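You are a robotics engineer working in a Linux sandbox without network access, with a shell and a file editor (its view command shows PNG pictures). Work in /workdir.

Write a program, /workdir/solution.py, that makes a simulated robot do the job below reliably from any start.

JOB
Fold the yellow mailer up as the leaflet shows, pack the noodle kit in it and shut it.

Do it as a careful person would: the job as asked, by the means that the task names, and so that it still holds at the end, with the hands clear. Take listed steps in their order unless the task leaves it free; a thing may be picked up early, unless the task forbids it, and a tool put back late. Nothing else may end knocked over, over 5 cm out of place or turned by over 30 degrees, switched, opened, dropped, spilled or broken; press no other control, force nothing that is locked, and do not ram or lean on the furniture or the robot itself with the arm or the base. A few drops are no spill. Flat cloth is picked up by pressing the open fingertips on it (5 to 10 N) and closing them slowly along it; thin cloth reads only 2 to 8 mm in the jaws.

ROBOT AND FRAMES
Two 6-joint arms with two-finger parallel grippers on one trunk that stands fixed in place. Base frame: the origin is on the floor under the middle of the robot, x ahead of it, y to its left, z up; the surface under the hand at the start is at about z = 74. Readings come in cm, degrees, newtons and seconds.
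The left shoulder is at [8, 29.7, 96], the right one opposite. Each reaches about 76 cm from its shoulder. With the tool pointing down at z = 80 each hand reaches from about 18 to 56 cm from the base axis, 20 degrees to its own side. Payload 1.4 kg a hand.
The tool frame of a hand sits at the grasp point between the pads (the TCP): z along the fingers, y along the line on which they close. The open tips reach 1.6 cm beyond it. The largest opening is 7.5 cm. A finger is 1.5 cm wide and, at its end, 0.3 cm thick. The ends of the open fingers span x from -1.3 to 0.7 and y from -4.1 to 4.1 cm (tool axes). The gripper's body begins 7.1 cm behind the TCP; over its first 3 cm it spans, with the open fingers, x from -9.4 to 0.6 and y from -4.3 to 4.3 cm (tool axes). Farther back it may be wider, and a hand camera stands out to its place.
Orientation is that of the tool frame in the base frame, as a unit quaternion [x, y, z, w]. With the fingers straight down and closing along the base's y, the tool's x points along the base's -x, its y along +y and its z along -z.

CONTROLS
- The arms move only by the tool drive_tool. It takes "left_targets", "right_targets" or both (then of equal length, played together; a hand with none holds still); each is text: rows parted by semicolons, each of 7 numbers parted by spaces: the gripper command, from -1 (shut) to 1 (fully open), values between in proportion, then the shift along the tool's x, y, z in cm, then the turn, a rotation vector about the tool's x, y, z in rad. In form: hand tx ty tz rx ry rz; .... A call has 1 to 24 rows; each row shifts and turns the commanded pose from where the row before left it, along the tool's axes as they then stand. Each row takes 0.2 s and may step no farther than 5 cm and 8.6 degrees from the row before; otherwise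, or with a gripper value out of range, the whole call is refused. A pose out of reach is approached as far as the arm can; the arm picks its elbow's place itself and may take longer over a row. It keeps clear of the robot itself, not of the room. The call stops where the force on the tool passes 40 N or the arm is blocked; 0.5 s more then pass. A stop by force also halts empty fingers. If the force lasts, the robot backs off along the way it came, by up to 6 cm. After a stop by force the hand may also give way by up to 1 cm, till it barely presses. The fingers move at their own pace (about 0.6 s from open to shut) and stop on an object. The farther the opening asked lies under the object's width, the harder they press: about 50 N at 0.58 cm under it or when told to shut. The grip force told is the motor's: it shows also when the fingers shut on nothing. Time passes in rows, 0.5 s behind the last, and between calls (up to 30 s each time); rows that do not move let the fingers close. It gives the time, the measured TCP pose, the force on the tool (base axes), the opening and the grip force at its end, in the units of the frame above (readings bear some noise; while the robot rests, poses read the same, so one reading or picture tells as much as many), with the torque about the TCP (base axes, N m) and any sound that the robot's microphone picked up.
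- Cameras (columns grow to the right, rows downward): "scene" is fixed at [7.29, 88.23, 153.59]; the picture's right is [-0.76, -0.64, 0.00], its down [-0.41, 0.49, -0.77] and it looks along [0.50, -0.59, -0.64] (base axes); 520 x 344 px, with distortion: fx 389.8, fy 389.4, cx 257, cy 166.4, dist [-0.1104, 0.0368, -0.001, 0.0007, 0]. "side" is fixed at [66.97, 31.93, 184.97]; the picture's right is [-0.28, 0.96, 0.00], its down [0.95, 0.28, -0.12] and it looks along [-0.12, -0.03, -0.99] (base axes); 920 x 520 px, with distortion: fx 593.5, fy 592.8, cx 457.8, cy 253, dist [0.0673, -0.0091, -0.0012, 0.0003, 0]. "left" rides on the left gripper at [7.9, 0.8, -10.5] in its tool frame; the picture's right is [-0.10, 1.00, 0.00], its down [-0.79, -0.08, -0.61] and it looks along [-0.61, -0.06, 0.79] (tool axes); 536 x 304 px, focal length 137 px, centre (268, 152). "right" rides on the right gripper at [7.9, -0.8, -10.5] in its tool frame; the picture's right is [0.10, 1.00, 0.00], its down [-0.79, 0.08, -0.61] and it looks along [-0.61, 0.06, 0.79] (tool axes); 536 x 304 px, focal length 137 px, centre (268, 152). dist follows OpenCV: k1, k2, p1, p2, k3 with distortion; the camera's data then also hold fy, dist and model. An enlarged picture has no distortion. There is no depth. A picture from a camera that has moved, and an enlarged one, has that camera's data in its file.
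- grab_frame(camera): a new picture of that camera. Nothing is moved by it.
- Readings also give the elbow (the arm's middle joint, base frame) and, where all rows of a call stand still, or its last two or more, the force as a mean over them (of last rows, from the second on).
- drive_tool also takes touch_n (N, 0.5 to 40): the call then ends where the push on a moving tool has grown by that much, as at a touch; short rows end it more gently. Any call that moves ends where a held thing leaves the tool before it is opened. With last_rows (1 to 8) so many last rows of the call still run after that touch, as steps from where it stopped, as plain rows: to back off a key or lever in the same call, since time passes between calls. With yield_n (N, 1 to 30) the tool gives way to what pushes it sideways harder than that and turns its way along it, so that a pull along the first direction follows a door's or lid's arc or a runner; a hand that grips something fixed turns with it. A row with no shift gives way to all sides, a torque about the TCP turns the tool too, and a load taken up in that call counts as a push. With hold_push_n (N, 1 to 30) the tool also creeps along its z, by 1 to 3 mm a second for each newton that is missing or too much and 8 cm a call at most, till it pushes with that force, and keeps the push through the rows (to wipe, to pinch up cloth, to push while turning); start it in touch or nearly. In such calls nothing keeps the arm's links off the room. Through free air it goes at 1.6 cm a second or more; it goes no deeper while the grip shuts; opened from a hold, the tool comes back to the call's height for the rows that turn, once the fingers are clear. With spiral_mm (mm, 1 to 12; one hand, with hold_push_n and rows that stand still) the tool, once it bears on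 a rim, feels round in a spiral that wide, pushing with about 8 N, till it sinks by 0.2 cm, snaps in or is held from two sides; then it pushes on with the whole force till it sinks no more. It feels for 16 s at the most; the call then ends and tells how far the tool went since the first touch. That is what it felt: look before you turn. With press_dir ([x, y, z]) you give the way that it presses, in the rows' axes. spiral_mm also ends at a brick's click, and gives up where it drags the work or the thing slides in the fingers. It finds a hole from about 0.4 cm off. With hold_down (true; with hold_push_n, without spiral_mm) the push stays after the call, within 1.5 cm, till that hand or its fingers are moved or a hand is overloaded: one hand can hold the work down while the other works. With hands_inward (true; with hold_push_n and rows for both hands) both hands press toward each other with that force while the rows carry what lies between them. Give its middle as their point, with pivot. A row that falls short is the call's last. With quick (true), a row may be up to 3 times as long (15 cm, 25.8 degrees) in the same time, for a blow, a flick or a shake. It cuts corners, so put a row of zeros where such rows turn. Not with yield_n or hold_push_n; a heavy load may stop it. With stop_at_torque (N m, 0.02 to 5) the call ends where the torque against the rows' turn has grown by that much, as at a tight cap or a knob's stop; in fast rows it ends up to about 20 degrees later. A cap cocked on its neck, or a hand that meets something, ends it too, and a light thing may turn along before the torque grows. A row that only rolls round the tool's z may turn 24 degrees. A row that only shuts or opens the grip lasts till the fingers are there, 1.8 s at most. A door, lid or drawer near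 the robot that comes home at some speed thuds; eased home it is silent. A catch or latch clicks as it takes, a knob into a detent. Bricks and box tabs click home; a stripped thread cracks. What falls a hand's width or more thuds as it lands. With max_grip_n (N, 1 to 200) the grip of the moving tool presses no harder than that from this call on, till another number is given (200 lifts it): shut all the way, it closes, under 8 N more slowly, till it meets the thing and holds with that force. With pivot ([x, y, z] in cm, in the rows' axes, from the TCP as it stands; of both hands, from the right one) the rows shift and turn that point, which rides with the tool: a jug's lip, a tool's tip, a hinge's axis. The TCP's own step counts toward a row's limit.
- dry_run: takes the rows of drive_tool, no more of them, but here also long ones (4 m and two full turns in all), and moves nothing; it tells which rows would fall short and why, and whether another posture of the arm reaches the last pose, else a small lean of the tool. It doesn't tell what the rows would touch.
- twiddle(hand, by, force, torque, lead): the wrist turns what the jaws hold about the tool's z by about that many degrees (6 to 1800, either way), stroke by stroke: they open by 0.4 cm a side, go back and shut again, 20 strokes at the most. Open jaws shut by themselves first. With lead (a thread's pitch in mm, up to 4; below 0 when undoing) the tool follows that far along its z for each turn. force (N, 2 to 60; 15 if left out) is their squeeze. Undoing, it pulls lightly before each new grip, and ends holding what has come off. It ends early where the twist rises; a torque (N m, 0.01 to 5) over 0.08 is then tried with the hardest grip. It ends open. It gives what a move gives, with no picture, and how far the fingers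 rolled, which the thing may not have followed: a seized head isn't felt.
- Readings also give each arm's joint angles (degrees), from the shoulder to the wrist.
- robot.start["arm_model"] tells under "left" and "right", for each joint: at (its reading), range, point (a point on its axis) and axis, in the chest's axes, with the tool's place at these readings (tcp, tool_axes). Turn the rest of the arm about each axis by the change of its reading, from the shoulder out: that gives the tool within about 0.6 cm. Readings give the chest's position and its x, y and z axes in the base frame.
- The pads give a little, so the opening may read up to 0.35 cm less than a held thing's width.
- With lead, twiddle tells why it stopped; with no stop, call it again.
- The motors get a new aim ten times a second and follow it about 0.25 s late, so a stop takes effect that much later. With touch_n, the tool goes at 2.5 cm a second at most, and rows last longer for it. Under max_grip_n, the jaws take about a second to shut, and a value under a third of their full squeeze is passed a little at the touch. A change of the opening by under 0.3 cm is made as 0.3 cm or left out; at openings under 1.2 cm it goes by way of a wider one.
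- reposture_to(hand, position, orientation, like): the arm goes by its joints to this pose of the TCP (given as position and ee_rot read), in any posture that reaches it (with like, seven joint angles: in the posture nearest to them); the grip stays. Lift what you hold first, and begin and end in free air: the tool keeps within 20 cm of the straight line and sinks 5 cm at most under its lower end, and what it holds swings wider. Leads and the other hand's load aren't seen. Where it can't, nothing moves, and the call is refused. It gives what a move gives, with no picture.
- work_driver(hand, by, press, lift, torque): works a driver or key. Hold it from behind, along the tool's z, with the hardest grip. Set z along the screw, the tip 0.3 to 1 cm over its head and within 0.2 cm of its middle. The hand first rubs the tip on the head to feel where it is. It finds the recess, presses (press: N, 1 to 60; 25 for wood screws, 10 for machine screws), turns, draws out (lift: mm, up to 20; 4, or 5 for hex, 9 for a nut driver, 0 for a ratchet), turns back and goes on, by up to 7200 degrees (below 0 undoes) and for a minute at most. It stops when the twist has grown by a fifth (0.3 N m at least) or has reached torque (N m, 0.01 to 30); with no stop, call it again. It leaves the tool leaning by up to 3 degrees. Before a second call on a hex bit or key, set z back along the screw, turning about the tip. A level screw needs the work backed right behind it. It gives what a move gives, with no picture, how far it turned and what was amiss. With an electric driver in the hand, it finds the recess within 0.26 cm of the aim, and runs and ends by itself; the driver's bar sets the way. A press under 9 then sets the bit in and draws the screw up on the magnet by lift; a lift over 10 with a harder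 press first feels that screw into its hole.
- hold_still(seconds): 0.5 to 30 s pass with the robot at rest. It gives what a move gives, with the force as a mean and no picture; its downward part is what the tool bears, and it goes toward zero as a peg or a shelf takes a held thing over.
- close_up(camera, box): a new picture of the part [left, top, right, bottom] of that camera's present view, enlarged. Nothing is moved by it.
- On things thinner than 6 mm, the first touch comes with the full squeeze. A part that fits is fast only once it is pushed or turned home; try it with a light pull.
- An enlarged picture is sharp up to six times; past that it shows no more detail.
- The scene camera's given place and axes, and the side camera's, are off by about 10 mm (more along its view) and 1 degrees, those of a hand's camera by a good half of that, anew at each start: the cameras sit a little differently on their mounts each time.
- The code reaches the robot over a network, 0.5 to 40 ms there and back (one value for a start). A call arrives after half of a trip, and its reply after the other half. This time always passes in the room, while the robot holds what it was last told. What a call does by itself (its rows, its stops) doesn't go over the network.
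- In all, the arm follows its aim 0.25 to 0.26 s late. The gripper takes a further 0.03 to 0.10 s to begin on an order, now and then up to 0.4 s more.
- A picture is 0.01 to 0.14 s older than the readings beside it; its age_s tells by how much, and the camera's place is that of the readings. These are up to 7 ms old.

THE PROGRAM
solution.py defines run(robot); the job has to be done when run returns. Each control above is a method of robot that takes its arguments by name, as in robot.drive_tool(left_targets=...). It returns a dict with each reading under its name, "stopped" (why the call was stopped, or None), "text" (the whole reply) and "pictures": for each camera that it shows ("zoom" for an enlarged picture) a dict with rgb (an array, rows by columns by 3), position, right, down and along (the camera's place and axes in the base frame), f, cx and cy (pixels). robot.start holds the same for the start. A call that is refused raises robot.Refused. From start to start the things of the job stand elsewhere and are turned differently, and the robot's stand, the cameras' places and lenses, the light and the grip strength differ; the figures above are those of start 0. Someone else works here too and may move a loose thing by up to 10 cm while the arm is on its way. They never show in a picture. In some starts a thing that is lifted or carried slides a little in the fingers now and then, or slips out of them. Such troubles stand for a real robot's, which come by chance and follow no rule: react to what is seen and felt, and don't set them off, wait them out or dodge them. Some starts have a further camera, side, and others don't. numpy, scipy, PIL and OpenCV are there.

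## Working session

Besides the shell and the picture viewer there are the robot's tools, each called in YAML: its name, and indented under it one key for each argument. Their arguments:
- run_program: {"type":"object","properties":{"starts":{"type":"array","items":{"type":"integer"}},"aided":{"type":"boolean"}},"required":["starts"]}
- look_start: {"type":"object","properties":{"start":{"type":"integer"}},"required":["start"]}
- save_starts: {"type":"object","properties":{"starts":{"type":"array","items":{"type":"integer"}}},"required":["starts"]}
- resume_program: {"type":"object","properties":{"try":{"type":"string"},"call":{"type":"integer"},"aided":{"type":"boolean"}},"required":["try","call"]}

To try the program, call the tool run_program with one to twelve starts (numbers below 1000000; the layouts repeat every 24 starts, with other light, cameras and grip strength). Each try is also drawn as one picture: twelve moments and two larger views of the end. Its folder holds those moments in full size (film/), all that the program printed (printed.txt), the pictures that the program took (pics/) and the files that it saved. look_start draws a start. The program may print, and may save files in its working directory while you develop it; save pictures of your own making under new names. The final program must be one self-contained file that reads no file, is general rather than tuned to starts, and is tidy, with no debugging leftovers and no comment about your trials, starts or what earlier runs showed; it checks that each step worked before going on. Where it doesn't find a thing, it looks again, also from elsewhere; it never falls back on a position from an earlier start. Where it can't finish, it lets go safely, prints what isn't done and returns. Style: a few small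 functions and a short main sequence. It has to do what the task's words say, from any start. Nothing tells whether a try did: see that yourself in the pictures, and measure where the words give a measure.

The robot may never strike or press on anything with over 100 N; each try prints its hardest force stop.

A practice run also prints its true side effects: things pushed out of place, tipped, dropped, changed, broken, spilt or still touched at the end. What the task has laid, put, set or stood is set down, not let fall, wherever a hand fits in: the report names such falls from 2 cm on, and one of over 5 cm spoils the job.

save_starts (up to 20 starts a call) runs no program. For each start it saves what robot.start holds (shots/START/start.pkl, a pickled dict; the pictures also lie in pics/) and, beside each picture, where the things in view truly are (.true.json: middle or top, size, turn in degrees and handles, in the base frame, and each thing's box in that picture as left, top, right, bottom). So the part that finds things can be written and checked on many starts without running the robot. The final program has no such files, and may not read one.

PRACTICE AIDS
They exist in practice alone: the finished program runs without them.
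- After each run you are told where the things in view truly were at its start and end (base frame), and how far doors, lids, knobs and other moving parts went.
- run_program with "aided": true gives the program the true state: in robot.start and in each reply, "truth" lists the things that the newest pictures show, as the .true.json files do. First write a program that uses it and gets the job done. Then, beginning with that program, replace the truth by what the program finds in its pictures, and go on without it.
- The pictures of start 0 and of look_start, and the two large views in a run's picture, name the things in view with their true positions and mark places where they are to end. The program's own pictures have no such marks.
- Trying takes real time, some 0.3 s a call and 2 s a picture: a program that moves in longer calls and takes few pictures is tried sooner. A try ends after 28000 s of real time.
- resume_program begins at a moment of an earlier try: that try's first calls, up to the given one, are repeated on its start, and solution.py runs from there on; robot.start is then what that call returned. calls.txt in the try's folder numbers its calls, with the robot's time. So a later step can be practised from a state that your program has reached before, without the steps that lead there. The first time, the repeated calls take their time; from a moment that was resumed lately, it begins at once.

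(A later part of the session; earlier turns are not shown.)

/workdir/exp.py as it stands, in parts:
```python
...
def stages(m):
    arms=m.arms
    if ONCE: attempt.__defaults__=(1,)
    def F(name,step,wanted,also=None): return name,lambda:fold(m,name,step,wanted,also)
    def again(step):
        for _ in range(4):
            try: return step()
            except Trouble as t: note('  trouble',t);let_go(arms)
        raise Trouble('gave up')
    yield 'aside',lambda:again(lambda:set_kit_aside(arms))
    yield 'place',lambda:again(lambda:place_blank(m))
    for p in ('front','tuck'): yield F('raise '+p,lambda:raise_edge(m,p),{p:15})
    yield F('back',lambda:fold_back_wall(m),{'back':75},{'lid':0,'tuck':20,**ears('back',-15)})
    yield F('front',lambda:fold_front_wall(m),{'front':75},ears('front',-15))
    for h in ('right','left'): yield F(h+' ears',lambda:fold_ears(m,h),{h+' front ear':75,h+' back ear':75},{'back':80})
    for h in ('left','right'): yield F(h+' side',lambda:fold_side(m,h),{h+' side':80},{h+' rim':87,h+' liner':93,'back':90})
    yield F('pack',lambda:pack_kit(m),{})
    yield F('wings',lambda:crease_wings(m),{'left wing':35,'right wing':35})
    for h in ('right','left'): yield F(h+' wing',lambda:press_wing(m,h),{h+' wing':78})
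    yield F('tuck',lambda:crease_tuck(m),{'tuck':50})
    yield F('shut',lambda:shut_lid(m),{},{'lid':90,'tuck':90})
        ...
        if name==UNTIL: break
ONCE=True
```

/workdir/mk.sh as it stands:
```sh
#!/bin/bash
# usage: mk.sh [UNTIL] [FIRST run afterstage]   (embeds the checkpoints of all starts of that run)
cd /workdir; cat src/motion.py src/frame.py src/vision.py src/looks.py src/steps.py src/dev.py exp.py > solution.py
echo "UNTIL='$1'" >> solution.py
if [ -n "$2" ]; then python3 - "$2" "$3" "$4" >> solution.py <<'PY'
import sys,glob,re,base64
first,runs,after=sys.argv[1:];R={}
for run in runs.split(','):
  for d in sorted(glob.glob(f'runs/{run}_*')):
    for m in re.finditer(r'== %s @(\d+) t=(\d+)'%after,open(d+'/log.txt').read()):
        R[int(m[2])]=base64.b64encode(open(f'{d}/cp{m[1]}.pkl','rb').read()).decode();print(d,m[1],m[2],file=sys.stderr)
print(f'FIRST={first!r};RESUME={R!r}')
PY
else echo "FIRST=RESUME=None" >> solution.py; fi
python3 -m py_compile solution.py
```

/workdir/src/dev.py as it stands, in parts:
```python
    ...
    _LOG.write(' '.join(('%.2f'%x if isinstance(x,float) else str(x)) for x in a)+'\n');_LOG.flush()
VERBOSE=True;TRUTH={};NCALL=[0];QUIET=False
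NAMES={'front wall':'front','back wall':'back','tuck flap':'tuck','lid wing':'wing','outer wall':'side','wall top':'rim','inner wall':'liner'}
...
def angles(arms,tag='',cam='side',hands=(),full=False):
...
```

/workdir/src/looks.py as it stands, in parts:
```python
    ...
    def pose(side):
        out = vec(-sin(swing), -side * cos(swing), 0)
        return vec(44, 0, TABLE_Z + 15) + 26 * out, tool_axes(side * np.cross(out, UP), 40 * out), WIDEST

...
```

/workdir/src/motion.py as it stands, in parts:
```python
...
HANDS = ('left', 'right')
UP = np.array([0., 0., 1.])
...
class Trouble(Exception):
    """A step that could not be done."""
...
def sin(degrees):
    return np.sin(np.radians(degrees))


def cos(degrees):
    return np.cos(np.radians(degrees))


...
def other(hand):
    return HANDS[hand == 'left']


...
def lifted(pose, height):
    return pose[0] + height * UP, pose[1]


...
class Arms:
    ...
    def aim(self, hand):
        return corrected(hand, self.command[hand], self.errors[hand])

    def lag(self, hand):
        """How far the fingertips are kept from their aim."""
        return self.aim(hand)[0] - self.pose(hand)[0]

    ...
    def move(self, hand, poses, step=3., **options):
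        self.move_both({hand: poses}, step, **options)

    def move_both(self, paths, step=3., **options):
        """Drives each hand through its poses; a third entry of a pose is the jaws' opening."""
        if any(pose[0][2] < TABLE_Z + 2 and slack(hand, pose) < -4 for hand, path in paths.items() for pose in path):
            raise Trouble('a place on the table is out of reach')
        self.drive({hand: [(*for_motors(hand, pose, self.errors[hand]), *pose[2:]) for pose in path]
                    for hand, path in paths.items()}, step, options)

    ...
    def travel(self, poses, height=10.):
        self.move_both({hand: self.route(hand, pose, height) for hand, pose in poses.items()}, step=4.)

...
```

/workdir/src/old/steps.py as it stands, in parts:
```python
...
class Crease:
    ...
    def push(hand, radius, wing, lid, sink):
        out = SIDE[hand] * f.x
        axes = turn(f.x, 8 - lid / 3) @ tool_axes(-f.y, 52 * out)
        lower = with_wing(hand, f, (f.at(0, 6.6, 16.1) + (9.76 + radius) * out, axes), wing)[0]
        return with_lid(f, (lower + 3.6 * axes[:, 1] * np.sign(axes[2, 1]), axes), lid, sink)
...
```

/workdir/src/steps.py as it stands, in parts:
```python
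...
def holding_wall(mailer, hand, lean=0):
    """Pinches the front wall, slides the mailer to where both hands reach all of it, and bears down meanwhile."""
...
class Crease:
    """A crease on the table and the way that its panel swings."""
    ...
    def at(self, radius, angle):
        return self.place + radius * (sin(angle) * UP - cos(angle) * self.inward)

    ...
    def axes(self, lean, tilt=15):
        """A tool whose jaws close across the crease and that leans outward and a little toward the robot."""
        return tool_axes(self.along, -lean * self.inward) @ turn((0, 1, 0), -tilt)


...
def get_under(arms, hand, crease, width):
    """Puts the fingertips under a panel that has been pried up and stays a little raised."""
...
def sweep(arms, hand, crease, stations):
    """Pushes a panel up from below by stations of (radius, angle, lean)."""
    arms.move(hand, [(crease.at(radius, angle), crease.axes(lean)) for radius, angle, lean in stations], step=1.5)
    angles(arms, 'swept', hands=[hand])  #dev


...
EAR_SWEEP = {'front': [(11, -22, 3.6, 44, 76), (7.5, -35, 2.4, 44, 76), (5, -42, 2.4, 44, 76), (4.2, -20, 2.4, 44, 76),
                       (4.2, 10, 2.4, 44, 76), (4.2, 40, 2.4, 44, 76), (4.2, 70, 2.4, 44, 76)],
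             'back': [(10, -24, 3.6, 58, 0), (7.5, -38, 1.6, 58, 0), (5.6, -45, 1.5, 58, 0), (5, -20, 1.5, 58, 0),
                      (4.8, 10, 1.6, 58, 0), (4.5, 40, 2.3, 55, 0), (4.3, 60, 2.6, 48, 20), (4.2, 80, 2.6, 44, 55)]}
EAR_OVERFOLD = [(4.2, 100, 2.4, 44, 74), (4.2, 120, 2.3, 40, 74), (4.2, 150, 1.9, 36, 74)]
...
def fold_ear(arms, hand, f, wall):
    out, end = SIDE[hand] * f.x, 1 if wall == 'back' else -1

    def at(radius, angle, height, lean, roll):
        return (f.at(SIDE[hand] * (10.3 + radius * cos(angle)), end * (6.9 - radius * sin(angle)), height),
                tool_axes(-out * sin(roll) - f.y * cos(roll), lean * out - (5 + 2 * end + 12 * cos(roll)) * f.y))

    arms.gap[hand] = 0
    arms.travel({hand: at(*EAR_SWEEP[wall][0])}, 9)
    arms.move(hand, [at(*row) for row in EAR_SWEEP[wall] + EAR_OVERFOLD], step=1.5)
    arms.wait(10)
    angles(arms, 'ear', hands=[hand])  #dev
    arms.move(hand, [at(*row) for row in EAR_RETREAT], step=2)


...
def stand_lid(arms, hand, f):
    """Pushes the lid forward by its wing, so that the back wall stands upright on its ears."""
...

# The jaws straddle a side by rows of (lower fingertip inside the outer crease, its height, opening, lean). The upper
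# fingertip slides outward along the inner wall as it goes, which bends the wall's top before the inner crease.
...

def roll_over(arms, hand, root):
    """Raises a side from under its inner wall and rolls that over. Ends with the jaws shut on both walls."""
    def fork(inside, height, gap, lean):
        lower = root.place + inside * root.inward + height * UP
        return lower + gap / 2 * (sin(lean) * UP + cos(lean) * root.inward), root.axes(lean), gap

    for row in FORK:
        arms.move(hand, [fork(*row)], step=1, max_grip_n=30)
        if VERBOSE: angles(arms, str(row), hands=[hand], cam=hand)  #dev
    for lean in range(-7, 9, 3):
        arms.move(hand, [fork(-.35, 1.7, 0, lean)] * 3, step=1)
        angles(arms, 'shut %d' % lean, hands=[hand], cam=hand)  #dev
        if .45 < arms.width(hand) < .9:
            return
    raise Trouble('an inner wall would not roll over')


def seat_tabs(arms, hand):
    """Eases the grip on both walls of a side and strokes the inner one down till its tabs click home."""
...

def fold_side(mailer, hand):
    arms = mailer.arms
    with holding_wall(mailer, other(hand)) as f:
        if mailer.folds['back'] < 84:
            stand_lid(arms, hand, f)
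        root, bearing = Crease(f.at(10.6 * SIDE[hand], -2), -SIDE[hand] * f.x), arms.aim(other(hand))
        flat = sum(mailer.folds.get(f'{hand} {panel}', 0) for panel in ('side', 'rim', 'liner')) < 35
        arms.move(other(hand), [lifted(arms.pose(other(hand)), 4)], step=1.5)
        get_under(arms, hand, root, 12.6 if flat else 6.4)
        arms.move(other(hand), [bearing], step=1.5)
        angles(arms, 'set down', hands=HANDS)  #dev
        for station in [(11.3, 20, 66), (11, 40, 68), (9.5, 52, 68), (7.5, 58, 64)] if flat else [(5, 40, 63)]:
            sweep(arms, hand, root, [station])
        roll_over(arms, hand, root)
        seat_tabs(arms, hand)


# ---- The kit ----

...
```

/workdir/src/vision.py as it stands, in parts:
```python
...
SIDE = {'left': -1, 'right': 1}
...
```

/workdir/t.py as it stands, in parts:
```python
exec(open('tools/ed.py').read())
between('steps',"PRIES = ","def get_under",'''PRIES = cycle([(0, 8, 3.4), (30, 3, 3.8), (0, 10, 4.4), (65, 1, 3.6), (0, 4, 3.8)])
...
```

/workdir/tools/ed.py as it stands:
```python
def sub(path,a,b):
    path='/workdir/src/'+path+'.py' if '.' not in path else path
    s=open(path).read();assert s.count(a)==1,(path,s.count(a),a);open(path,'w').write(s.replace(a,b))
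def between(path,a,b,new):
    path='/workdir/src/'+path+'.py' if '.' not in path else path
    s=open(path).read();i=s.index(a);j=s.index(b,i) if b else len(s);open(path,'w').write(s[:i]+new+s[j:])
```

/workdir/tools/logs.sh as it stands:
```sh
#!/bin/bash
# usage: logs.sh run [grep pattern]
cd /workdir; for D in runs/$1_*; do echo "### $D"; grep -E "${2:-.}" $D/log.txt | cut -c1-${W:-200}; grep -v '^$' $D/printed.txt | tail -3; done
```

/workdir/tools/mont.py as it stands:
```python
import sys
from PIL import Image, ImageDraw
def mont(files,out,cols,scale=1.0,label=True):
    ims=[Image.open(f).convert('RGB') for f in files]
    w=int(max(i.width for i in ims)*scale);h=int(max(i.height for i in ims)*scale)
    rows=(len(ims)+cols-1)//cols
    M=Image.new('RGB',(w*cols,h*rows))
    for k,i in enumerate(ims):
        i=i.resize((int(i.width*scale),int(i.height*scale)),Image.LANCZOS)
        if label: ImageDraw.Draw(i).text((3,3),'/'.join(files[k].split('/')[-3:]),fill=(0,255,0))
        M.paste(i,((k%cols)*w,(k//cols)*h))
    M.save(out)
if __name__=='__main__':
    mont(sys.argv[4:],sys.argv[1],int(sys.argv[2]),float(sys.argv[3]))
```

```bash
cd /workdir && W=190 tools/logs.sh 116 | head -70
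```

```text
### runs/116_start4
#7 LOOK 1.14 (41.4 0.2 -90) err(-0.2 0.2 -1.0) ba=76/78 fr=114/90 LBea=95/89? LFea=85/89 RBea=98/90 RFea=85/89 tu=23/24?
#10 stood: M(41.5 0.1 -89 0) LBea=89 LFea=89 Lwi=8 RBea=90 RFea=89 ba=89 fr=90  | l(-19.9 6.2 11.8) lag(-0.1 0.1 0.2) F(0 0 -2) w7.46
#14 under: M(40.8 -0.6 -89 14) Lsi=2 ba=79 fr=76  | l(-22.5 -1.0 1.1) lag(-0.0 0.1 0.1) F(0 -0 1)
#16 set down: M(41.0 -0.6 -89 0) Lli=3 Lri=4 Lsi=6 fr=91  | l(-22.5 -1.2 1.1) lag(-0.0 0.1 0.1) F(0 0 0) | r(5.1 -6.7 2.7) lag(-0.1 0.2 -0.5) F(4 -2 19) w0.14
#18 swept: Lli=6 Lri=7 Lsi=13  | l(-22.1 -1.3 3.5) lag(0.1 0.1 0.4) F(-1 2 -0)
#20 swept: Lli=9 Lri=9 Lsi=30  | l(-19.9 -1.2 6.7) lag(0.1 0.0 0.3) F(-1 1 -0)
#22 swept: Lli=7 Lri=8 Lsi=46  | l(-17.3 -1.3 7.4) lag(0.0 0.1 0.1) F(-0 0 -1)
#24 swept: Lli=3 Lri=4 Lsi=55  | l(-15.4 -1.4 6.4) lag(-0.0 0.1 0.0) F(-1 1 -1)
#26 (-2.5, 4.75, 2.4, 60): Lsi=76  | l(-13.3 -1.5 5.7) lag(0.0 0.2 0.1) F(-0 0 -2) w2.43
#28 (-0.5, 5.05, 2.4, 60): LBea=91 LFea=93 Lri=8 Lsi=90  | l(-11.4 -1.4 5.9) lag(0.1 0.0 0.2) F(-6 1 -0) w2.42
#30 (0.3, 4.85, 2.4, 60): M(41.1 -0.7 -90 0) LBea=94 LFea=117 Lli=6 Lri=29  | l(-10.9 -1.4 5.8) lag(0.3 -0.3 0.1) F(-10 -0 4) w2.41
#32 (0.5, 3.55, 2.6, 56): LBea=97 Lli=17 Lri=60  | l(-10.0 -1.3 5.6) lag(-0.2 -0.3 -0.9) F(-8 -0 6) w2.74
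#34 (0.5, 2.35, 2.9, 50): LBea=94 LFea=119 Lli=69 Lri=43  | l(-9.8 -1.2 4.8) lag(-0.4 -0.4 -1.4) F(-15 -1 14) w2.85
#36 (0.3, 1.55, 3.4, 39): LFea=114 Lli=73  | l(-9.3 -1.2 4.2) lag(-0.7 -0.5 -1.6) F(-16 -2 21) w3.52
  !#37 stopped in row 3 (left hand): the held thing left the tool; the commanded pose is now the measured one
#39 (-0.2, 1.3, 3.4, 20): LBea=90 LFea=90 Lli=107 Lri=40 ba=81  | l(-9.6 -1.1 2.3) lag(-0.7 -0.6 -0.4) F(1 -0 2) w3.48
#41 (-0.5, 1.1, 3, 5): Lli=113 Lri=43  | l(-9.8 -1.3 1.4) lag(-0.9 -0.4 -0.2) F(1 -2 2) w2.92
#43 (-0.8, 1.15, 2.8, -7): Lli=116 Lri=49  | l(-10.3 -1.4 1.1) lag(-0.8 -0.3 -0.1) F(1 -0 2) w2.91
#45 (-0.8, 1.55, 2.8, -7):  | l(-10.3 -1.4 1.2) lag(-0.8 -0.4 0.2) F(2 1 -2) w2.91
#47 shut -7: Lli=125 Lri=54 ba=83  | l(-10.7 -1.5 1.4) lag(-1.2 -0.3 0.3) F(-2 -2 -1) w0.61
#52 down 0.3:  | l(-10.5 -1.5 1.3) lag(-0.3 -0.0 -0.2) F(-1 -1 6) w0.66
#54 down 0.6:  | l(-10.5 -1.5 1.1) lag(-0.3 -0.0 -0.3) F(-1 -2 9) w0.67
#56 down 0.9:  | l(-10.5 -1.4 0.9) lag(-0.2 -0.1 -0.3) F(-0 -1 9) w0.69
#58 down 1.2:  | l(-10.6 -1.3 0.6) lag(-0.1 -0.1 -0.4) F(-1 -1 13) w0.69
#60 down 1.5: Lri=56  | l(-10.6 -1.3 0.4) lag(-0.1 -0.2 -0.4) F(-0 -0 10) w0.70
#67 LOOK 1.11 (41.3 -0.7 -90) err(0.0 0.1 0.2) ba=86/83? Lli=95/74 Lri=95/30 Lsi=67/51 Lwi=0/8 tu=20/20?
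TROUBLE left side
```

```bash
cd /workdir && cat > /tmp/e.py <<'EOF'
exec(open('tools/ed.py').read())
between('steps',"# The jaws straddle a side by rows","    for lean in range(-7, 9, 3):",'''# The inner wall is rolled over by rows of (its angle from upright, the upper fingertip's radius, lean).
ROLL = [(-8, 2.6, 62), (20, 2.6, 60), (40, 2.8, 58), (60, 3.1, 55), (90, 3.5, 48), (120, 3.9, 36), (145, 4.2, 20), (165, 4.5, 4)]


def roll_over(arms, hand, root):
    """The upper fingertip rolls the inner wall over while the lower one backs the outer wall. Ends with the jaws shut on both."""
    def fork(angle, radius, lean):
        inside = .4 * sin(angle / 2) + radius * sin(angle)
        gap = max(0, inside / cos(lean))
        upper = root.place + inside * root.inward + (6.4 + radius * cos(angle)) * UP
        return upper - gap / 2 * (sin(lean) * UP + cos(lean) * root.inward), root.axes(lean), gap

    for row in ROLL:
        arms.move(hand, [fork(*row)], step=1, max_grip_n=30)
        if VERBOSE: angles(arms, str(row), hands=[hand], cam=hand)  #dev
''')
sub('steps',"""    for lean in range(-7, 9, 3):
        arms.move(hand, [fork(-.35, 1.7, 0, lean)] * 3, step=1)""","""    for lean in range(-4, 9, 3):
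        arms.move(hand, [(*fork(180, 4.6, lean)[:2], 0)] * 3, step=1)""")
between('steps',"        root, bearing = Crease","        roll_over(arms, hand, root)","""        root = Crease(f.at(10.6 * SIDE[hand], -2), -SIDE[hand] * f.x)
        flat = sum(mailer.folds.get(f'{hand} {panel}', 0) for panel in ('side', 'rim', 'liner')) < 35
        bearing, held = arms.aim(other(hand)), arms.pose(other(hand))
        arms.move(other(hand), [lifted(held, 4)], step=1.5)
        get_under(arms, hand, root, 12.6 if flat else 6.4)
        arms.move(other(hand), [bearing], step=1.5)
        root.place += (arms.pose(other(hand))[0] - held[0]) * (1, 1, 0)
        angles(arms, 'set down %s' % (arms.pose(other(hand))[0] - held[0]), hands=HANDS)  #dev
        sweep(arms, hand, root, [(11.3, 20, 66), (11, 40, 68), (10, 60, 68)] if flat else [(5, 40, 63), (5, 70, 63)])
""")
EOF
python3 /tmp/e.py; ./mk.sh 'right side' 'left side' 114 'left ears'
```

```text
runs/114_start4 162 881
```

resume_program:
  try: "114_start4"
  call: 523
  aided: true

```text
start 4: the program ran to its end; ended at 945 s after 56 calls; force stops 0; side effects: none; picture: runs/117_start4/film.png
truly, at the start (base frame, cm): yellow mailer middle [47.4, 7.8, 74.1], turned 137.0 degrees; noodle kit middle [34.3, -27.0, 75.9], turned 46.0 degrees; yellow mailer inside top [47.1, 7.5, 74.2], turned 137.0 degrees; yellow mailer right outer wall middle [37.3, 17.0, 74.1], turned to 0.0 degrees (shut 90.0, open 0.0); yellow mailer right wall top middle [34.9, 19.3, 74.1], turned to 0.0 degrees (shut 90.0, open 0.0); yellow mailer right inner wall middle [32.4, 21.5, 74.1], turned to 0.0 degrees (shut 90.0, open 0.0); yellow mailer right back ear middle [31.1, 9.7, 74.1], turned to 0.0 degrees (shut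 90.0, open 0.0); yellow mailer right front ear middle [44.1, 23.8, 74.1], turned to -0.0 degrees (shut 90.0, open 0.0); yellow mailer tuck flap middle [28.1, -13.3, 74.1], turned to -0.0 degrees (shut 90.0, open 0.0); yellow mailer back wall middle [40.8, 0.6, 74.1], turned to -0.0 degrees (shut 90.0, open 0.0); yellow mailer lid middle [34.4, -6.4, 74.1], turned to 0.0 degrees (shut 90.0, open 0.0); yellow mailer front wall middle [53.9, 14.9, 74.1], turned to 0.0 degrees (shut 90.0, open 0.0); yellow mailer right lid wing middle [25.3, 1.6, 74.1], turned to 0.0 degrees (shut 90.0, open 0.0); yellow mailer left lid wing middle [43.1, -14.8, 74.1], turned to 0.0 degrees (shut 90.0, open 0.0); yellow mailer left back ear middle [50.7, -8.3, 74.1], turned to 0.0 degrees (shut 90.0, open 0.0); yellow mailer left outer wall middle [57.5, -1.5, 74.1], turned to 0.0 degrees (shut 90.0, open 0.0)
truly, at the end (base frame, cm): yellow mailer middle [41.0, -0.5, 74.1], turned -89.0 degrees; noodle kit middle [62.0, -24.2, 75.9], turned 2.0 degrees; yellow mailer inside top [41.4, -0.5, 74.2], turned -89.0 degrees; yellow mailer right lid wing middle [49.2, -12.5, 87.0], turned to 0.3 degrees (shut 90.0, open 0.0); yellow mailer left lid wing middle [48.5, 11.7, 87.0], turned to 7.7 degrees (shut 90.0, open 0.0); yellow mailer left wall top middle [40.8, 13.9, 79.2], turned to 32.7 degrees (shut 90.0, open 0.0); yellow mailer right inner wall middle [41.4, -20.8, 74.1], turned to -0.0 degrees (shut 90.0, open 0.0); yellow mailer left inner wall middle [40.8, 11.2, 80.7], turned to 71.4 degrees (shut 90.0, open 0.0); yellow mailer right wall top middle [41.3, -17.5, 74.1], turned to -0.0 degrees (shut 90.0, open 0.0); yellow mailer left outer wall middle [40.8, 12.0, 76.5], turned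 to 51.5 degrees (shut 90.0, open 0.0); yellow mailer right outer wall middle [41.3, -14.2, 74.1], turned to 0.2 degrees (shut 90.0, open 0.0); yellow mailer right back ear middle [45.2, -10.8, 77.4], turned to 89.5 degrees (shut 90.0, open 0.0); yellow mailer left back ear middle [44.8, 10.0, 77.4], turned to 88.5 degrees (shut 90.0, open 0.0); yellow mailer right front ear middle [37.4, -11.0, 77.2], turned to 88.7 degrees (shut 90.0, open 0.0); yellow mailer left front ear middle [37.1, 9.8, 77.2], turned to 88.9 degrees (shut 90.0, open 0.0); yellow mailer lid middle [49.0, -0.4, 86.7], turned to 0.7 degrees (shut 90.0, open 0.0)
truly, parts that move: yellow mailer right outer wall turns from 90 (shut) to 0 (open) degrees: 0 at the start, 0 to 0.4 on the way, 0.2 at the end; yellow mailer right wall top turns from 90 (shut) to 0 (open) degrees: 0 at the start, 0 to 0 on the way, -0 at the end; yellow mailer right inner wall turns from 90 (shut) to 0 (open) degrees: 0 at the start, 0 to 0 on the way, -0 at the end; yellow mailer right back ear turns from 90 (shut) to 0 (open) degrees: 0 at the start, 0 to 89.7 on the way, 89.5 at the end; yellow mailer right front ear turns from 90 (shut) to 0 (open) degrees: -0 at the start, -0 to 88.8 on the way, 88.7 at the end; yellow mailer tuck flap turns from 90 (shut) to 0 (open) degrees: -0 at the start, -0 to 24.3 on the way, 20.7 at the end; yellow mailer back wall turns from 90 (shut) to 0 (open) degrees: -0 at the start, -0 to 89.2 on the way, 83.6 at the end; yellow mailer lid turns from 90 (shut) to 0 (open) degrees: 0 at the start, 0 to 0.9 on the way, 0.7 at the end
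```

```bash
cd /workdir && W=190 tools/logs.sh 117 | head -70
```

```text
### runs/117_start4
#7 LOOK 1.15 (41.4 0.2 -90) err(-0.2 0.1 -1.0) ba=75/78 fr=114/90 LBea=95/89? LFea=85/89 RBea=98/90 RFea=85/89 tu=23/24?
#10 stood: M(41.5 0.1 -89 0) LBea=89 LFea=89 Lwi=8 RBea=90 RFea=89 ba=89 fr=90  | l(-19.9 6.2 11.8) lag(-0.1 0.1 0.2) F(0 0 -2) w7.46
#14 under: M(40.9 -0.5 -89 14) Lsi=2 ba=79 fr=76  | l(-22.4 -1.2 1.1) lag(-0.0 0.1 0.1) F(-1 0 0)
#16 set down [-0.51 -0.53 -0.04]: M(41.0 -0.5 -89 0) Lli=3 Lri=4 Lsi=6 fr=91  | l(-22.4 -1.3 1.1) lag(-0.0 0.1 0.1) F(-2 -0 -1) | r(5.3 -6.6 2.7) lag(-0.1 0.2 -0.5) F(2 -1 20) w0.14
#18 swept: Lli=6 Lri=7 Lsi=56  | l(-15.8 -1.9 8.6) lag(-0.0 0.1 0.1) F(-0 1 -0)
#20 (-8, 2.6, 62): Lli=5 Lri=5 Lsi=86  | l(-11.2 -2.1 8.9) lag(-0.1 0.2 0.1) F(-2 -0 -0)
#22 (20, 2.6, 60): LBea=91 Lli=10 Lri=12 Lsi=90  | l(-10.3 -2.0 8.1) lag(-0.0 0.1 -0.1) F(-3 -1 1) w1.94
#24 (40, 2.8, 58): LFea=92 Lli=13 Lri=27  | l(-9.8 -2.0 7.3) lag(-0.1 0.0 -0.3) F(-4 -0 1) w3.65
#26 (60, 3.1, 55): LBea=94 LFea=94 Lri=46  | l(-9.3 -1.9 6.1) lag(-0.1 -0.1 -0.2) F(-3 -1 3) w5.09
#28 (90, 3.5, 48): Lli=37 Lri=54  | l(-8.9 -1.9 4.5) lag(-0.1 -0.1 -0.2) F(-4 -0 3) w5.69
#30 (120, 3.9, 36): LBea=92 Lli=90 Lri=36  | l(-8.9 -1.9 3.3) lag(-0.1 -0.1 -0.2) F(-4 0 4) w4.38
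#32 (145, 4.2, 20): LBea=90 LFea=90 Lli=110  | l(-9.3 -1.8 2.8) lag(-0.2 -0.1 -0.4) F(-5 -2 8) w3.00
#34 (165, 4.5, 4): Lli=126 Lri=46 ba=81  | l(-10.1 -1.8 2.3) lag(-0.0 -0.1 -0.3) F(-2 -1 8) w1.05
#36 shut -4: Lli=122 Lri=58  | l(-10.4 -1.8 2.2) lag(-0.2 -0.1 -0.4) F(-3 0 8) w0.63
#41 down 0.3: ba=84  | l(-10.4 -1.8 2.3) lag(-0.0 -0.0 -0.3) F(-1 -1 9) w0.66
#43 down 0.6:  | l(-10.4 -1.8 2.1) lag(0.0 -0.0 -0.4) F(-2 0 7) w0.67
#45 down 0.9:  | l(-10.4 -1.8 1.8) lag(0.0 -0.0 -0.5) F(-2 -1 10) w0.70
#47 down 1.2:  | l(-10.4 -1.8 1.6) lag(0.0 -0.1 -0.6) F(-2 -1 9) w0.68
#49 down 1.5:  | l(-10.4 -1.8 1.2) lag(0.0 -0.1 -0.5) F(-1 -0 9) w0.69
#56 LOOK 1.01 (41.0 -0.4 -89) err(0.0 0.1 0.2) ba=86/84? Lli=96/71 Lri=95/33 Lsi=87/52 Lwi=0/8 tu=20/21?
TROUBLE left side
```

```bash
cd /workdir && cat > /tmp/e.py <<'EOF'
exec(open('tools/ed.py').read())
between('steps',"def fold_side(","# ---- The kit",'''def side_crease(f, hand):
    return Crease(f.at(10.6 * SIDE[hand], -2), -SIDE[hand] * f.x)


def raise_side(mailer, hand):
    """One hand tips the mailer up by its front wall, so that the other gets under a side and swings it up."""
    arms, holder = mailer.arms, other(hand)
    with holding_wall(mailer, holder) as f:
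        root, bearing = side_crease(f, hand), arms.aim(holder)
        arms.move(holder, [lifted(arms.pose(holder), 4)], step=1.5)
        get_under(arms, hand, root, 12.6)
        arms.move(holder, [bearing], step=1.5)
        sweep(arms, hand, root, [(11.3, 20, 66), (11, 40, 68), (10, 60, 68), (8, 75, 65), (5, 80, 62)])
        arms.move(hand, [(root.at(15, 30), root.axes(62))])


def roll_side(mailer, hand):
    arms = mailer.arms
    with holding_wall(mailer, other(hand)) as f:
        stand_lid(arms, hand, f)
        root = side_crease(f, hand)
        arms.gap[hand] = 0
        arms.travel({hand: (root.at(15, 10), root.axes(63))}, 13)
        sweep(arms, hand, root, [(6, 20, 63), (5, 60, 63)])
        roll_over(arms, hand, root)
        seat_tabs(arms, hand)


''')
sub('exp.py',"    for h in ('left','right'): yield F(h+' side',lambda:fold_side(m,h),{h+' side':80},{h+' rim':87,h+' liner':93,'back':90})",
"""    for h in ('left','right'): yield F(h+' up',lambda:raise_side(m,h),{h+' side':25},{'back':80})
    for h in ('left','right'): yield F(h+' side',lambda:roll_side(m,h),{h+' side':80},{h+' rim':87,h+' liner':93,'back':90})""")
EOF
python3 /tmp/e.py; ./mk.sh 'right side' 'left up' 114 'left ears'
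```

```text
runs/114_start4 162 881
```

resume_program:
  try: "114_start4"
  call: 523
  aided: true

```text
start 4: the program ran to its end; ended at 1070 s after 137 calls; force stops 0; side effects: none; picture: runs/118_start4/film.png
truly, at the start (base frame, cm): yellow mailer middle [47.4, 7.8, 74.1], turned 137.0 degrees; noodle kit middle [34.3, -27.0, 75.9], turned 46.0 degrees; yellow mailer inside top [47.1, 7.5, 74.2], turned 137.0 degrees; yellow mailer right outer wall middle [37.3, 17.0, 74.1], turned to 0.0 degrees (shut 90.0, open 0.0); yellow mailer right wall top middle [34.9, 19.3, 74.1], turned to 0.0 degrees (shut 90.0, open 0.0); yellow mailer right inner wall middle [32.4, 21.5, 74.1], turned to 0.0 degrees (shut 90.0, open 0.0); yellow mailer right back ear middle [31.1, 9.7, 74.1], turned to 0.0 degrees (shut 90.0, open 0.0); yellow mailer right front ear middle [44.1, 23.8, 74.1], turned to -0.0 degrees (shut 90.0, open 0.0); yellow mailer tuck flap middle [28.1, -13.3, 74.1], turned to -0.0 degrees (shut 90.0, open 0.0); yellow mailer back wall middle [40.8, 0.6, 74.1], turned to -0.0 degrees (shut 90.0, open 0.0); yellow mailer lid middle [34.4, -6.4, 74.1], turned to 0.0 degrees (shut 90.0, open 0.0); yellow mailer front wall middle [53.9, 14.9, 74.1], turned to 0.0 degrees (shut 90.0, open 0.0); yellow mailer right lid wing middle [25.3, 1.6, 74.1], turned to 0.0 degrees (shut 90.0, open 0.0); yellow mailer left lid wing middle [43.1, -14.8, 74.1], turned to 0.0 degrees (shut 90.0, open 0.0); yellow mailer left back ear middle [50.7, -8.3, 74.1], turned to 0.0 degrees (shut 90.0, open 0.0); yellow mailer left outer wall middle [57.5, -1.5, 74.1], turned to 0.0 degrees (shut 90.0, open 0.0)
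truly, at the end (base frame, cm): yellow mailer middle [41.1, 10.0, 74.1], turned -87.0 degrees; noodle kit middle [62.0, -24.2, 75.9], turned 2.0 degrees; yellow mailer inside top [41.5, 10.0, 74.2], turned -87.0 degrees; yellow mailer left lid wing middle [47.6, 22.5, 87.0], turned to 6.6 degrees (shut 90.0, open 0.0); yellow mailer left wall top middle [40.6, 20.4, 80.3], turned to 88.3 degrees (shut 90.0, open 0.0); yellow mailer left outer wall middle [40.5, 20.6, 77.2], turned to 89.6 degrees (shut 90.0, open 0.0); yellow mailer left inner wall middle [40.6, 20.1, 77.3], turned to 91.0 degrees (shut 90.0, open 0.0); yellow mailer lid middle [48.5, 10.4, 86.8], turned to -1.4 degrees (shut 90.0, open 0.0); yellow mailer tuck flap middle [48.2, 10.4, 95.9], turned to 21.1 degrees (shut 90.0, open 0.0); yellow mailer back wall middle [47.9, 10.4, 77.2], turned to 87.1 degrees (shut 90.0, open 0.0); yellow mailer right inner wall middle [42.0, -7.0, 81.4], turned to -4.2 degrees (shut 90.0, open 0.0); yellow mailer front wall middle [34.5, 9.6, 77.2], turned to 90.1 degrees (shut 90.0, open 0.0); yellow mailer right wall top middle [41.9, -4.8, 79.0], turned to 1.3 degrees (shut 90.0, open 0.0); yellow mailer right lid wing middle [47.2, -0.8, 87.2], turned to 55.7 degrees (shut 90.0, open 0.0); yellow mailer right outer wall middle [41.8, -2.6, 76.5], turned to 49.4 degrees (shut 90.0, open 0.0); yellow mailer right back ear middle [45.5, -0.1, 77.2], turned to 89.6 degrees (shut 90.0, open 0.0)
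truly, parts that move: yellow mailer right outer wall turns from 90 (shut) to 0 (open) degrees: 0 at the start, 0 to 91.1 on the way, 49.4 at the end; yellow mailer right wall top turns from 90 (shut) to 0 (open) degrees: 0 at the start, -12.7 to 9.3 on the way, 1.3 at the end; yellow mailer right inner wall turns from 90 (shut) to 0 (open) degrees: 0 at the start, -21.7 to 3.2 on the way, -4.2 at the end; yellow mailer right back ear turns from 90 (shut) to 0 (open) degrees: 0 at the start, 0 to 98 on the way, 89.6 at the end; yellow mailer right front ear turns from 90 (shut) to 0 (open) degrees: -0 at the start, -0 to 118.6 on the way, 88.9 at the end; yellow mailer tuck flap turns from 90 (shut) to 0 (open) degrees: -0 at the start, -0 to 24.3 on the way, 21.1 at the end; yellow mailer back wall turns from 90 (shut) to 0 (open) degrees: -0 at the start, -0 to 91.2 on the way, 87.1 at the end; yellow mailer lid turns from 90 (shut) to 0 (open) degrees: 0 at the start, -11.3 to 1.6 on the way, -1.4 at the end
```

```bash
cd /workdir && W=190 tools/logs.sh 118 | head -70
```

```text
### runs/118_start4
#7 LOOK 1.18 (41.4 0.2 -90) err(-0.2 0.2 -1.0) ba=76/78 fr=114/90 LBea=95/89? LFea=85/89 RBea=98/90 RFea=85/89 tu=23/24?
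#11 under: M(40.9 -0.5 -89 14) LBea=89 LFea=89 RBea=90 RFea=89 ba=77 fr=76  | l(-22.5 -1.1 1.0) lag(0.1 0.0 0.2) F(-2 1 -0)
#14 swept: M(41.0 -0.5 -89 0) Lsi=77 fr=91  | l(-12.2 -1.4 5.0) lag(0.0 0.1 -0.1) F(-1 -2 0)
#21 LOOK 1.04 (41.1 -0.4 -89) err(0.1 0.1 -0.3) Lsi=35/34
== left up @21 t=919
#28 LOOK 1.18 (41.8 -0.1 -89) err(0.1 0.0 -0.4)
#32 under: M(41.2 0.0 -89 16) Lsi=34 fr=74  | r(22.0 -1.7 0.8) lag(-0.2 0.1 0.4) F(2 1 -1)
#35 swept: M(41.2 0.2 -89 0) Rsi=76 fr=91  | r(12.0 -1.8 4.7) lag(-0.3 0.3 0.2) F(1 -1 1)
#42 LOOK 1.10 (41.2 0.2 -89) err(0.0 0.0 -0.1) Rsi=35/34
== right up @42 t=958
#49 LOOK 1.14 (41.7 0.3 -90) err(-0.0 0.2 -0.5)
#52 stood: M(41.6 0.2 -89 0) Lwi=8 Rsi=34 ba=89  | l(-20.2 6.2 11.9) lag(0.1 0.1 0.1) F(1 1 -1) w7.46
#55 swept: Lsi=61  | l(-13.3 -2.0 4.2) lag(0.1 0.2 0.2) F(-1 -0 -1)
#57 (-8, 2.6, 62): M(41.8 0.1 -90 3) Lli=-13 Lri=-11 Lsi=80  | l(-12.0 -2.0 7.5) lag(0.8 -0.2 1.5) F(-1 2 -7)
#59 (20, 2.6, 60): M(41.8 0.1 -90 0) Lli=9 Lri=11 Lsi=90 ba=84 fr=89  | l(-10.5 -2.1 7.9) lag(0.2 -0.1 0.2) F(-2 0 1) w1.87
#61 (40, 2.8, 58): LFea=90 Lli=13 Lri=25  | l(-9.8 -2.2 7.3) lag(-0.0 -0.0 -0.3) F(-2 -1 1) w3.66
#63 (60, 3.1, 55): Lri=45  | l(-9.4 -2.2 6.2) lag(-0.0 -0.0 -0.3) F(-2 -1 3) w5.11
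#65 (90, 3.5, 48): Lri=76  | l(-8.9 -2.2 4.5) lag(-0.0 -0.1 -0.2) F(-1 -0 1) w5.66
#67 (120, 3.9, 36): Lli=32 Lri=93  | l(-9.0 -2.1 3.1) lag(0.0 -0.1 -0.0) F(-1 1 1) w4.37
#69 (145, 4.2, 20): Lli=45 Lri=102 ba=86  | l(-9.4 -2.1 2.5) lag(-0.1 -0.2 -0.1) F(-0 -1 2) w2.95
#71 (165, 4.5, 4): Lli=61  | l(-9.9 -2.1 2.3) lag(-0.3 -0.1 -0.3) F(-2 -2 6) w1.73
#73 shut -4: Lli=64 Lri=100  | l(-9.9 -2.2 2.3) lag(-0.8 -0.0 -0.5) F(-3 -1 11) w1.74
#75 shut -1: Lli=92 Lri=79  | l(-10.2 -2.1 2.4) lag(-0.5 -0.1 -0.6) F(-1 1 13) w1.22
#77 shut 2: Lli=95 Lri=85  | l(-10.6 -2.0 2.2) lag(-0.1 -0.2 -0.4) F(2 1 10) w0.61
#82 down 0.3: Lli=93 Lri=88  | l(-10.6 -2.1 2.2) lag(-0.0 0.0 -0.3) F(0 -2 6) w0.66
  !#83  heard: click, click
#84 down 0.6:  | l(-10.5 -2.0 2.0) lag(-0.1 0.0 -0.4) F(-0 -1 8) w0.66
#91 LOOK 1.09 (41.8 0.0 -90) err(-0.0 0.0 0.5) ba=88/87? Lli=95/91 Lri=84/88 Lsi=90/90 Lwi=0/7 tu=21/21?
== left side @91 t=1017
#98 LOOK 1.17 (41.7 0.0 -89) err(0.1 0.0 0.7) Lwi=0/7
#101 stood: M(41.5 -0.1 -90 1) Lli=91 Rwi=8 ba=91 fr=91  | r(20.0 6.3 11.7) lag(-0.2 0.1 0.3) F(-0 0 -1) w7.45
#104 swept: Rsi=59  | r(13.3 -1.9 4.0) lag(-0.3 0.3 0.3) F(1 1 -1)
#106 (-8, 2.6, 62): M(41.7 0.0 -89 2) Rli=-13 Rri=-10 Rsi=80  | r(11.9 -1.9 7.3) lag(-1.0 -0.2 1.7) F(1 2 -6)
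#108 (20, 2.6, 60): M(41.9 0.8 -88 3) Rli=-18 Rri=-12 Rsi=83 Rwi=14 li=-2  | r(12.1 -2.0 6.6) lag(-1.3 -0.5 1.4) F(8 2 -4) w1.84
#110 (40, 2.8, 58): M(41.8 1.7 -87 2) Rwi=24 ba=87 li=-4  | r(12.6 -2.1 5.7) lag(-1.4 -0.5 1.3) F(11 -1 0) w3.56
#112 (60, 3.1, 55): M(41.8 2.1 -87 2) Rli=-20 Rsi=90 Rwi=50 ba=84 li=-11  | r(12.4 -2.2 4.8) lag(-1.2 -0.4 1.0) F(6 0 -1) w5.01
#114 (90, 3.5, 48): M(41.6 3.1 -85 0) RBea=98 RFea=119 Rli=-22 Rri=-5 Rwi=60  | r(12.4 -2.0 4.5) lag(-0.8 -0.8 -0.2) F(17 -1 10) w5.61
#116 (120, 3.9, 36): RBea=92 RFea=100 Rli=-13 Rri=-9 Rwi=62 li=-5  | r(12.6 -2.3 2.8) lag(-0.9 -0.6 0.3) F(6 0 2) w4.54
#118 (145, 4.2, 20): RBea=90 RFea=90 Rli=-7 Rri=0 Rwi=77  | r(12.6 -2.9 2.3) lag(-0.4 0.1 0.1) F(1 1 1) w3.00
#120 (165, 4.5, 4): Rli=-1 Rri=6 Rwi=91 li=-3  | r(13.4 -3.1 1.9) lag(-0.6 0.2 0.1) F(3 -0 2) w1.57
#122 shut -4: Rli=1 Rri=9 Rwi=110  | r(14.3 -3.3 1.9) lag(-1.0 0.3 -0.1) F(6 0 5)
#124 shut -1: Rri=8 Rwi=101 ba=86  | r(14.2 -3.3 1.6) lag(-0.9 0.3 0.2) F(3 1 2)
#126 shut 2: Rli=-1 Rri=5 Rwi=89  | r(14.0 -3.3 1.4) lag(-0.7 0.3 0.4) F(1 -1 -1)
#128 shut 5: Rri=3 Rwi=84  | r(13.9 -3.3 1.4) lag(-0.6 0.4 0.4) F(1 0 -2)
#130 shut 8: M(41.6 3.1 -86 0) Rli=-3 Rsi=88 Rwi=79  | r(13.8 -3.1 1.4) lag(-0.5 0.4 0.4) F(-0 0 -1)
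  trouble in right side an inner wall would not roll over
#137 LOOK 0.97 (41.2 10.1 -87) err(0.1 0.1 0.3) Lwi=0/7 Rli=73/-4 Rri=-31/1 Rsi=43/49 Rwi=0/56
TROUBLE right side
```

```bash
cd /workdir && tail -12 runs/118_start4/calls.txt | cut -c1-400; ls runs/118_start4/film | tail -5; python3 tools/mont.py v/a.png 3 1 $(ls runs/118_start4/pics/*.png | tail -4) $(ls runs/118_start4/film/*.png | tail -2)
```

```text
649 1056.3 s grab_frame
650 1057.4 s drive_tool
651 1057.4 s grab_frame
652 1058.6 s drive_tool
653 1058.6 s grab_frame
654 1060.7 s drive_tool
655 1062.6 s drive_tool
656 1068.5 s drive_tool
657 1069.6 s drive_tool
658 1069.6 s grab_frame
659 1069.6 s grab_frame
660 1069.6 s grab_frame
07_1017s.png
08_1031s.png
09_1031s.png
10_1070s.png
11_1070s.png
```

View /workdir/v/a.png

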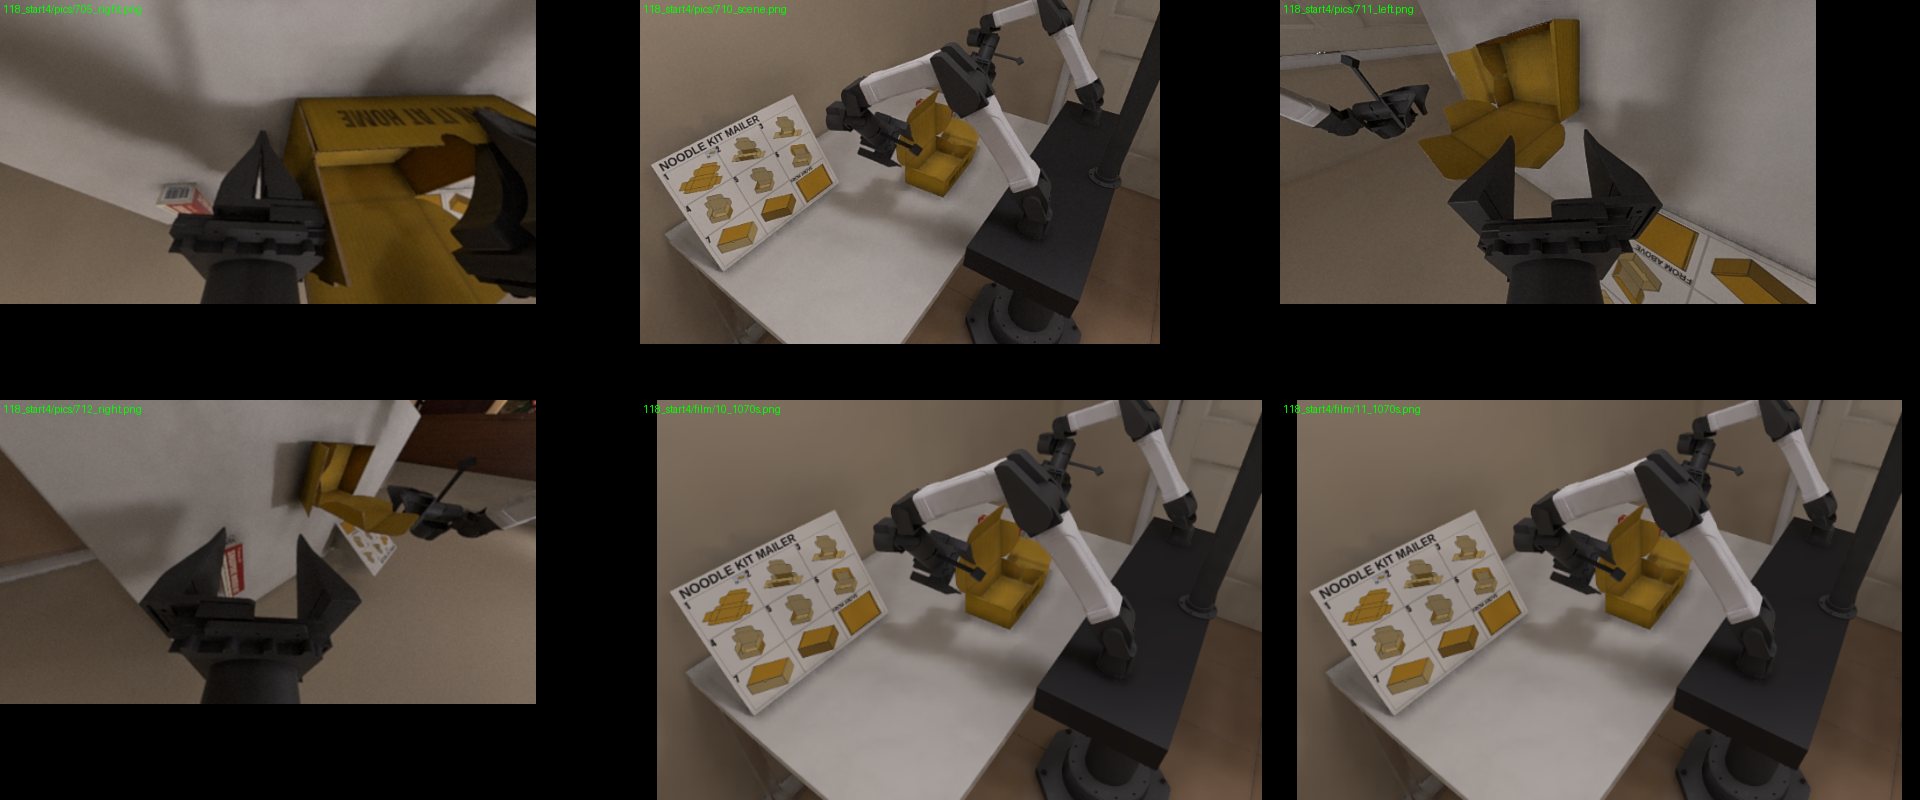

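```bash
cd /workdir && cat > /tmp/e.py <<'EOF'
exec(open('tools/ed.py').read())
sub('steps',"""        sweep(arms, hand, root, [(6, 20, 63), (5, 60, 63)])
        roll_over(arms, hand, root)
""","""        bend = sum(mailer.folds.get(f'{hand} {panel}', 0) for panel in ('rim', 'liner'))
        sweep(arms, hand, root, [(9.5, 15, 63), (9.5, 35, 68), (9.2, 60, 68)] if bend < 35 else [(5, 20, 63), (5, 60, 63)])
        roll_over(arms, hand, root, [row for row in ROLL if row[0] > bend - 45])
""")
sub('steps',"def roll_over(arms, hand, root):","def roll_over(arms, hand, root, rows):")
sub('steps',"""    for row in ROLL:
        arms.move(hand, [fork(*row)], step=1, max_grip_n=30)
""","""    for row in rows:
        arms.push(hand, [fork(*row)], step=1, max_grip_n=30)
""")
sub('steps',"    arms.move(hand, [(crease.at(radius, angle), crease.axes(lean)) for radius, angle, lean in stations], step=1.5)","    arms.push(hand, [(crease.at(radius, angle), crease.axes(lean)) for radius, angle, lean in stations], step=1.5)")
sub('steps',"    arms.move(hand, [at(*row) for row in EAR_SWEEP[wall] + EAR_OVERFOLD], step=1.5)","    arms.push(hand, [at(*row) for row in EAR_SWEEP[wall] + EAR_OVERFOLD], step=1.5)")
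sub('motion',"    def move_both(",'''    def push(self, hand, poses, step, **options):
        """Moves from pose to pose against no more than card's spring."""
        for pose in poses:
            self.move(hand, [pose], step, **options)
            if np.linalg.norm(self.lag(hand)) > 2.2:
                raise Trouble('a hand got caught')

    def move_both(''')
sub('exp.py',"ONCE=True","ONCE=False")
EOF
python3 /tmp/e.py; sed -i 's/^VERBOSE=True/VERBOSE=False/' src/dev.py; ./mk.sh 'shut'
```

```text
(no output)
```

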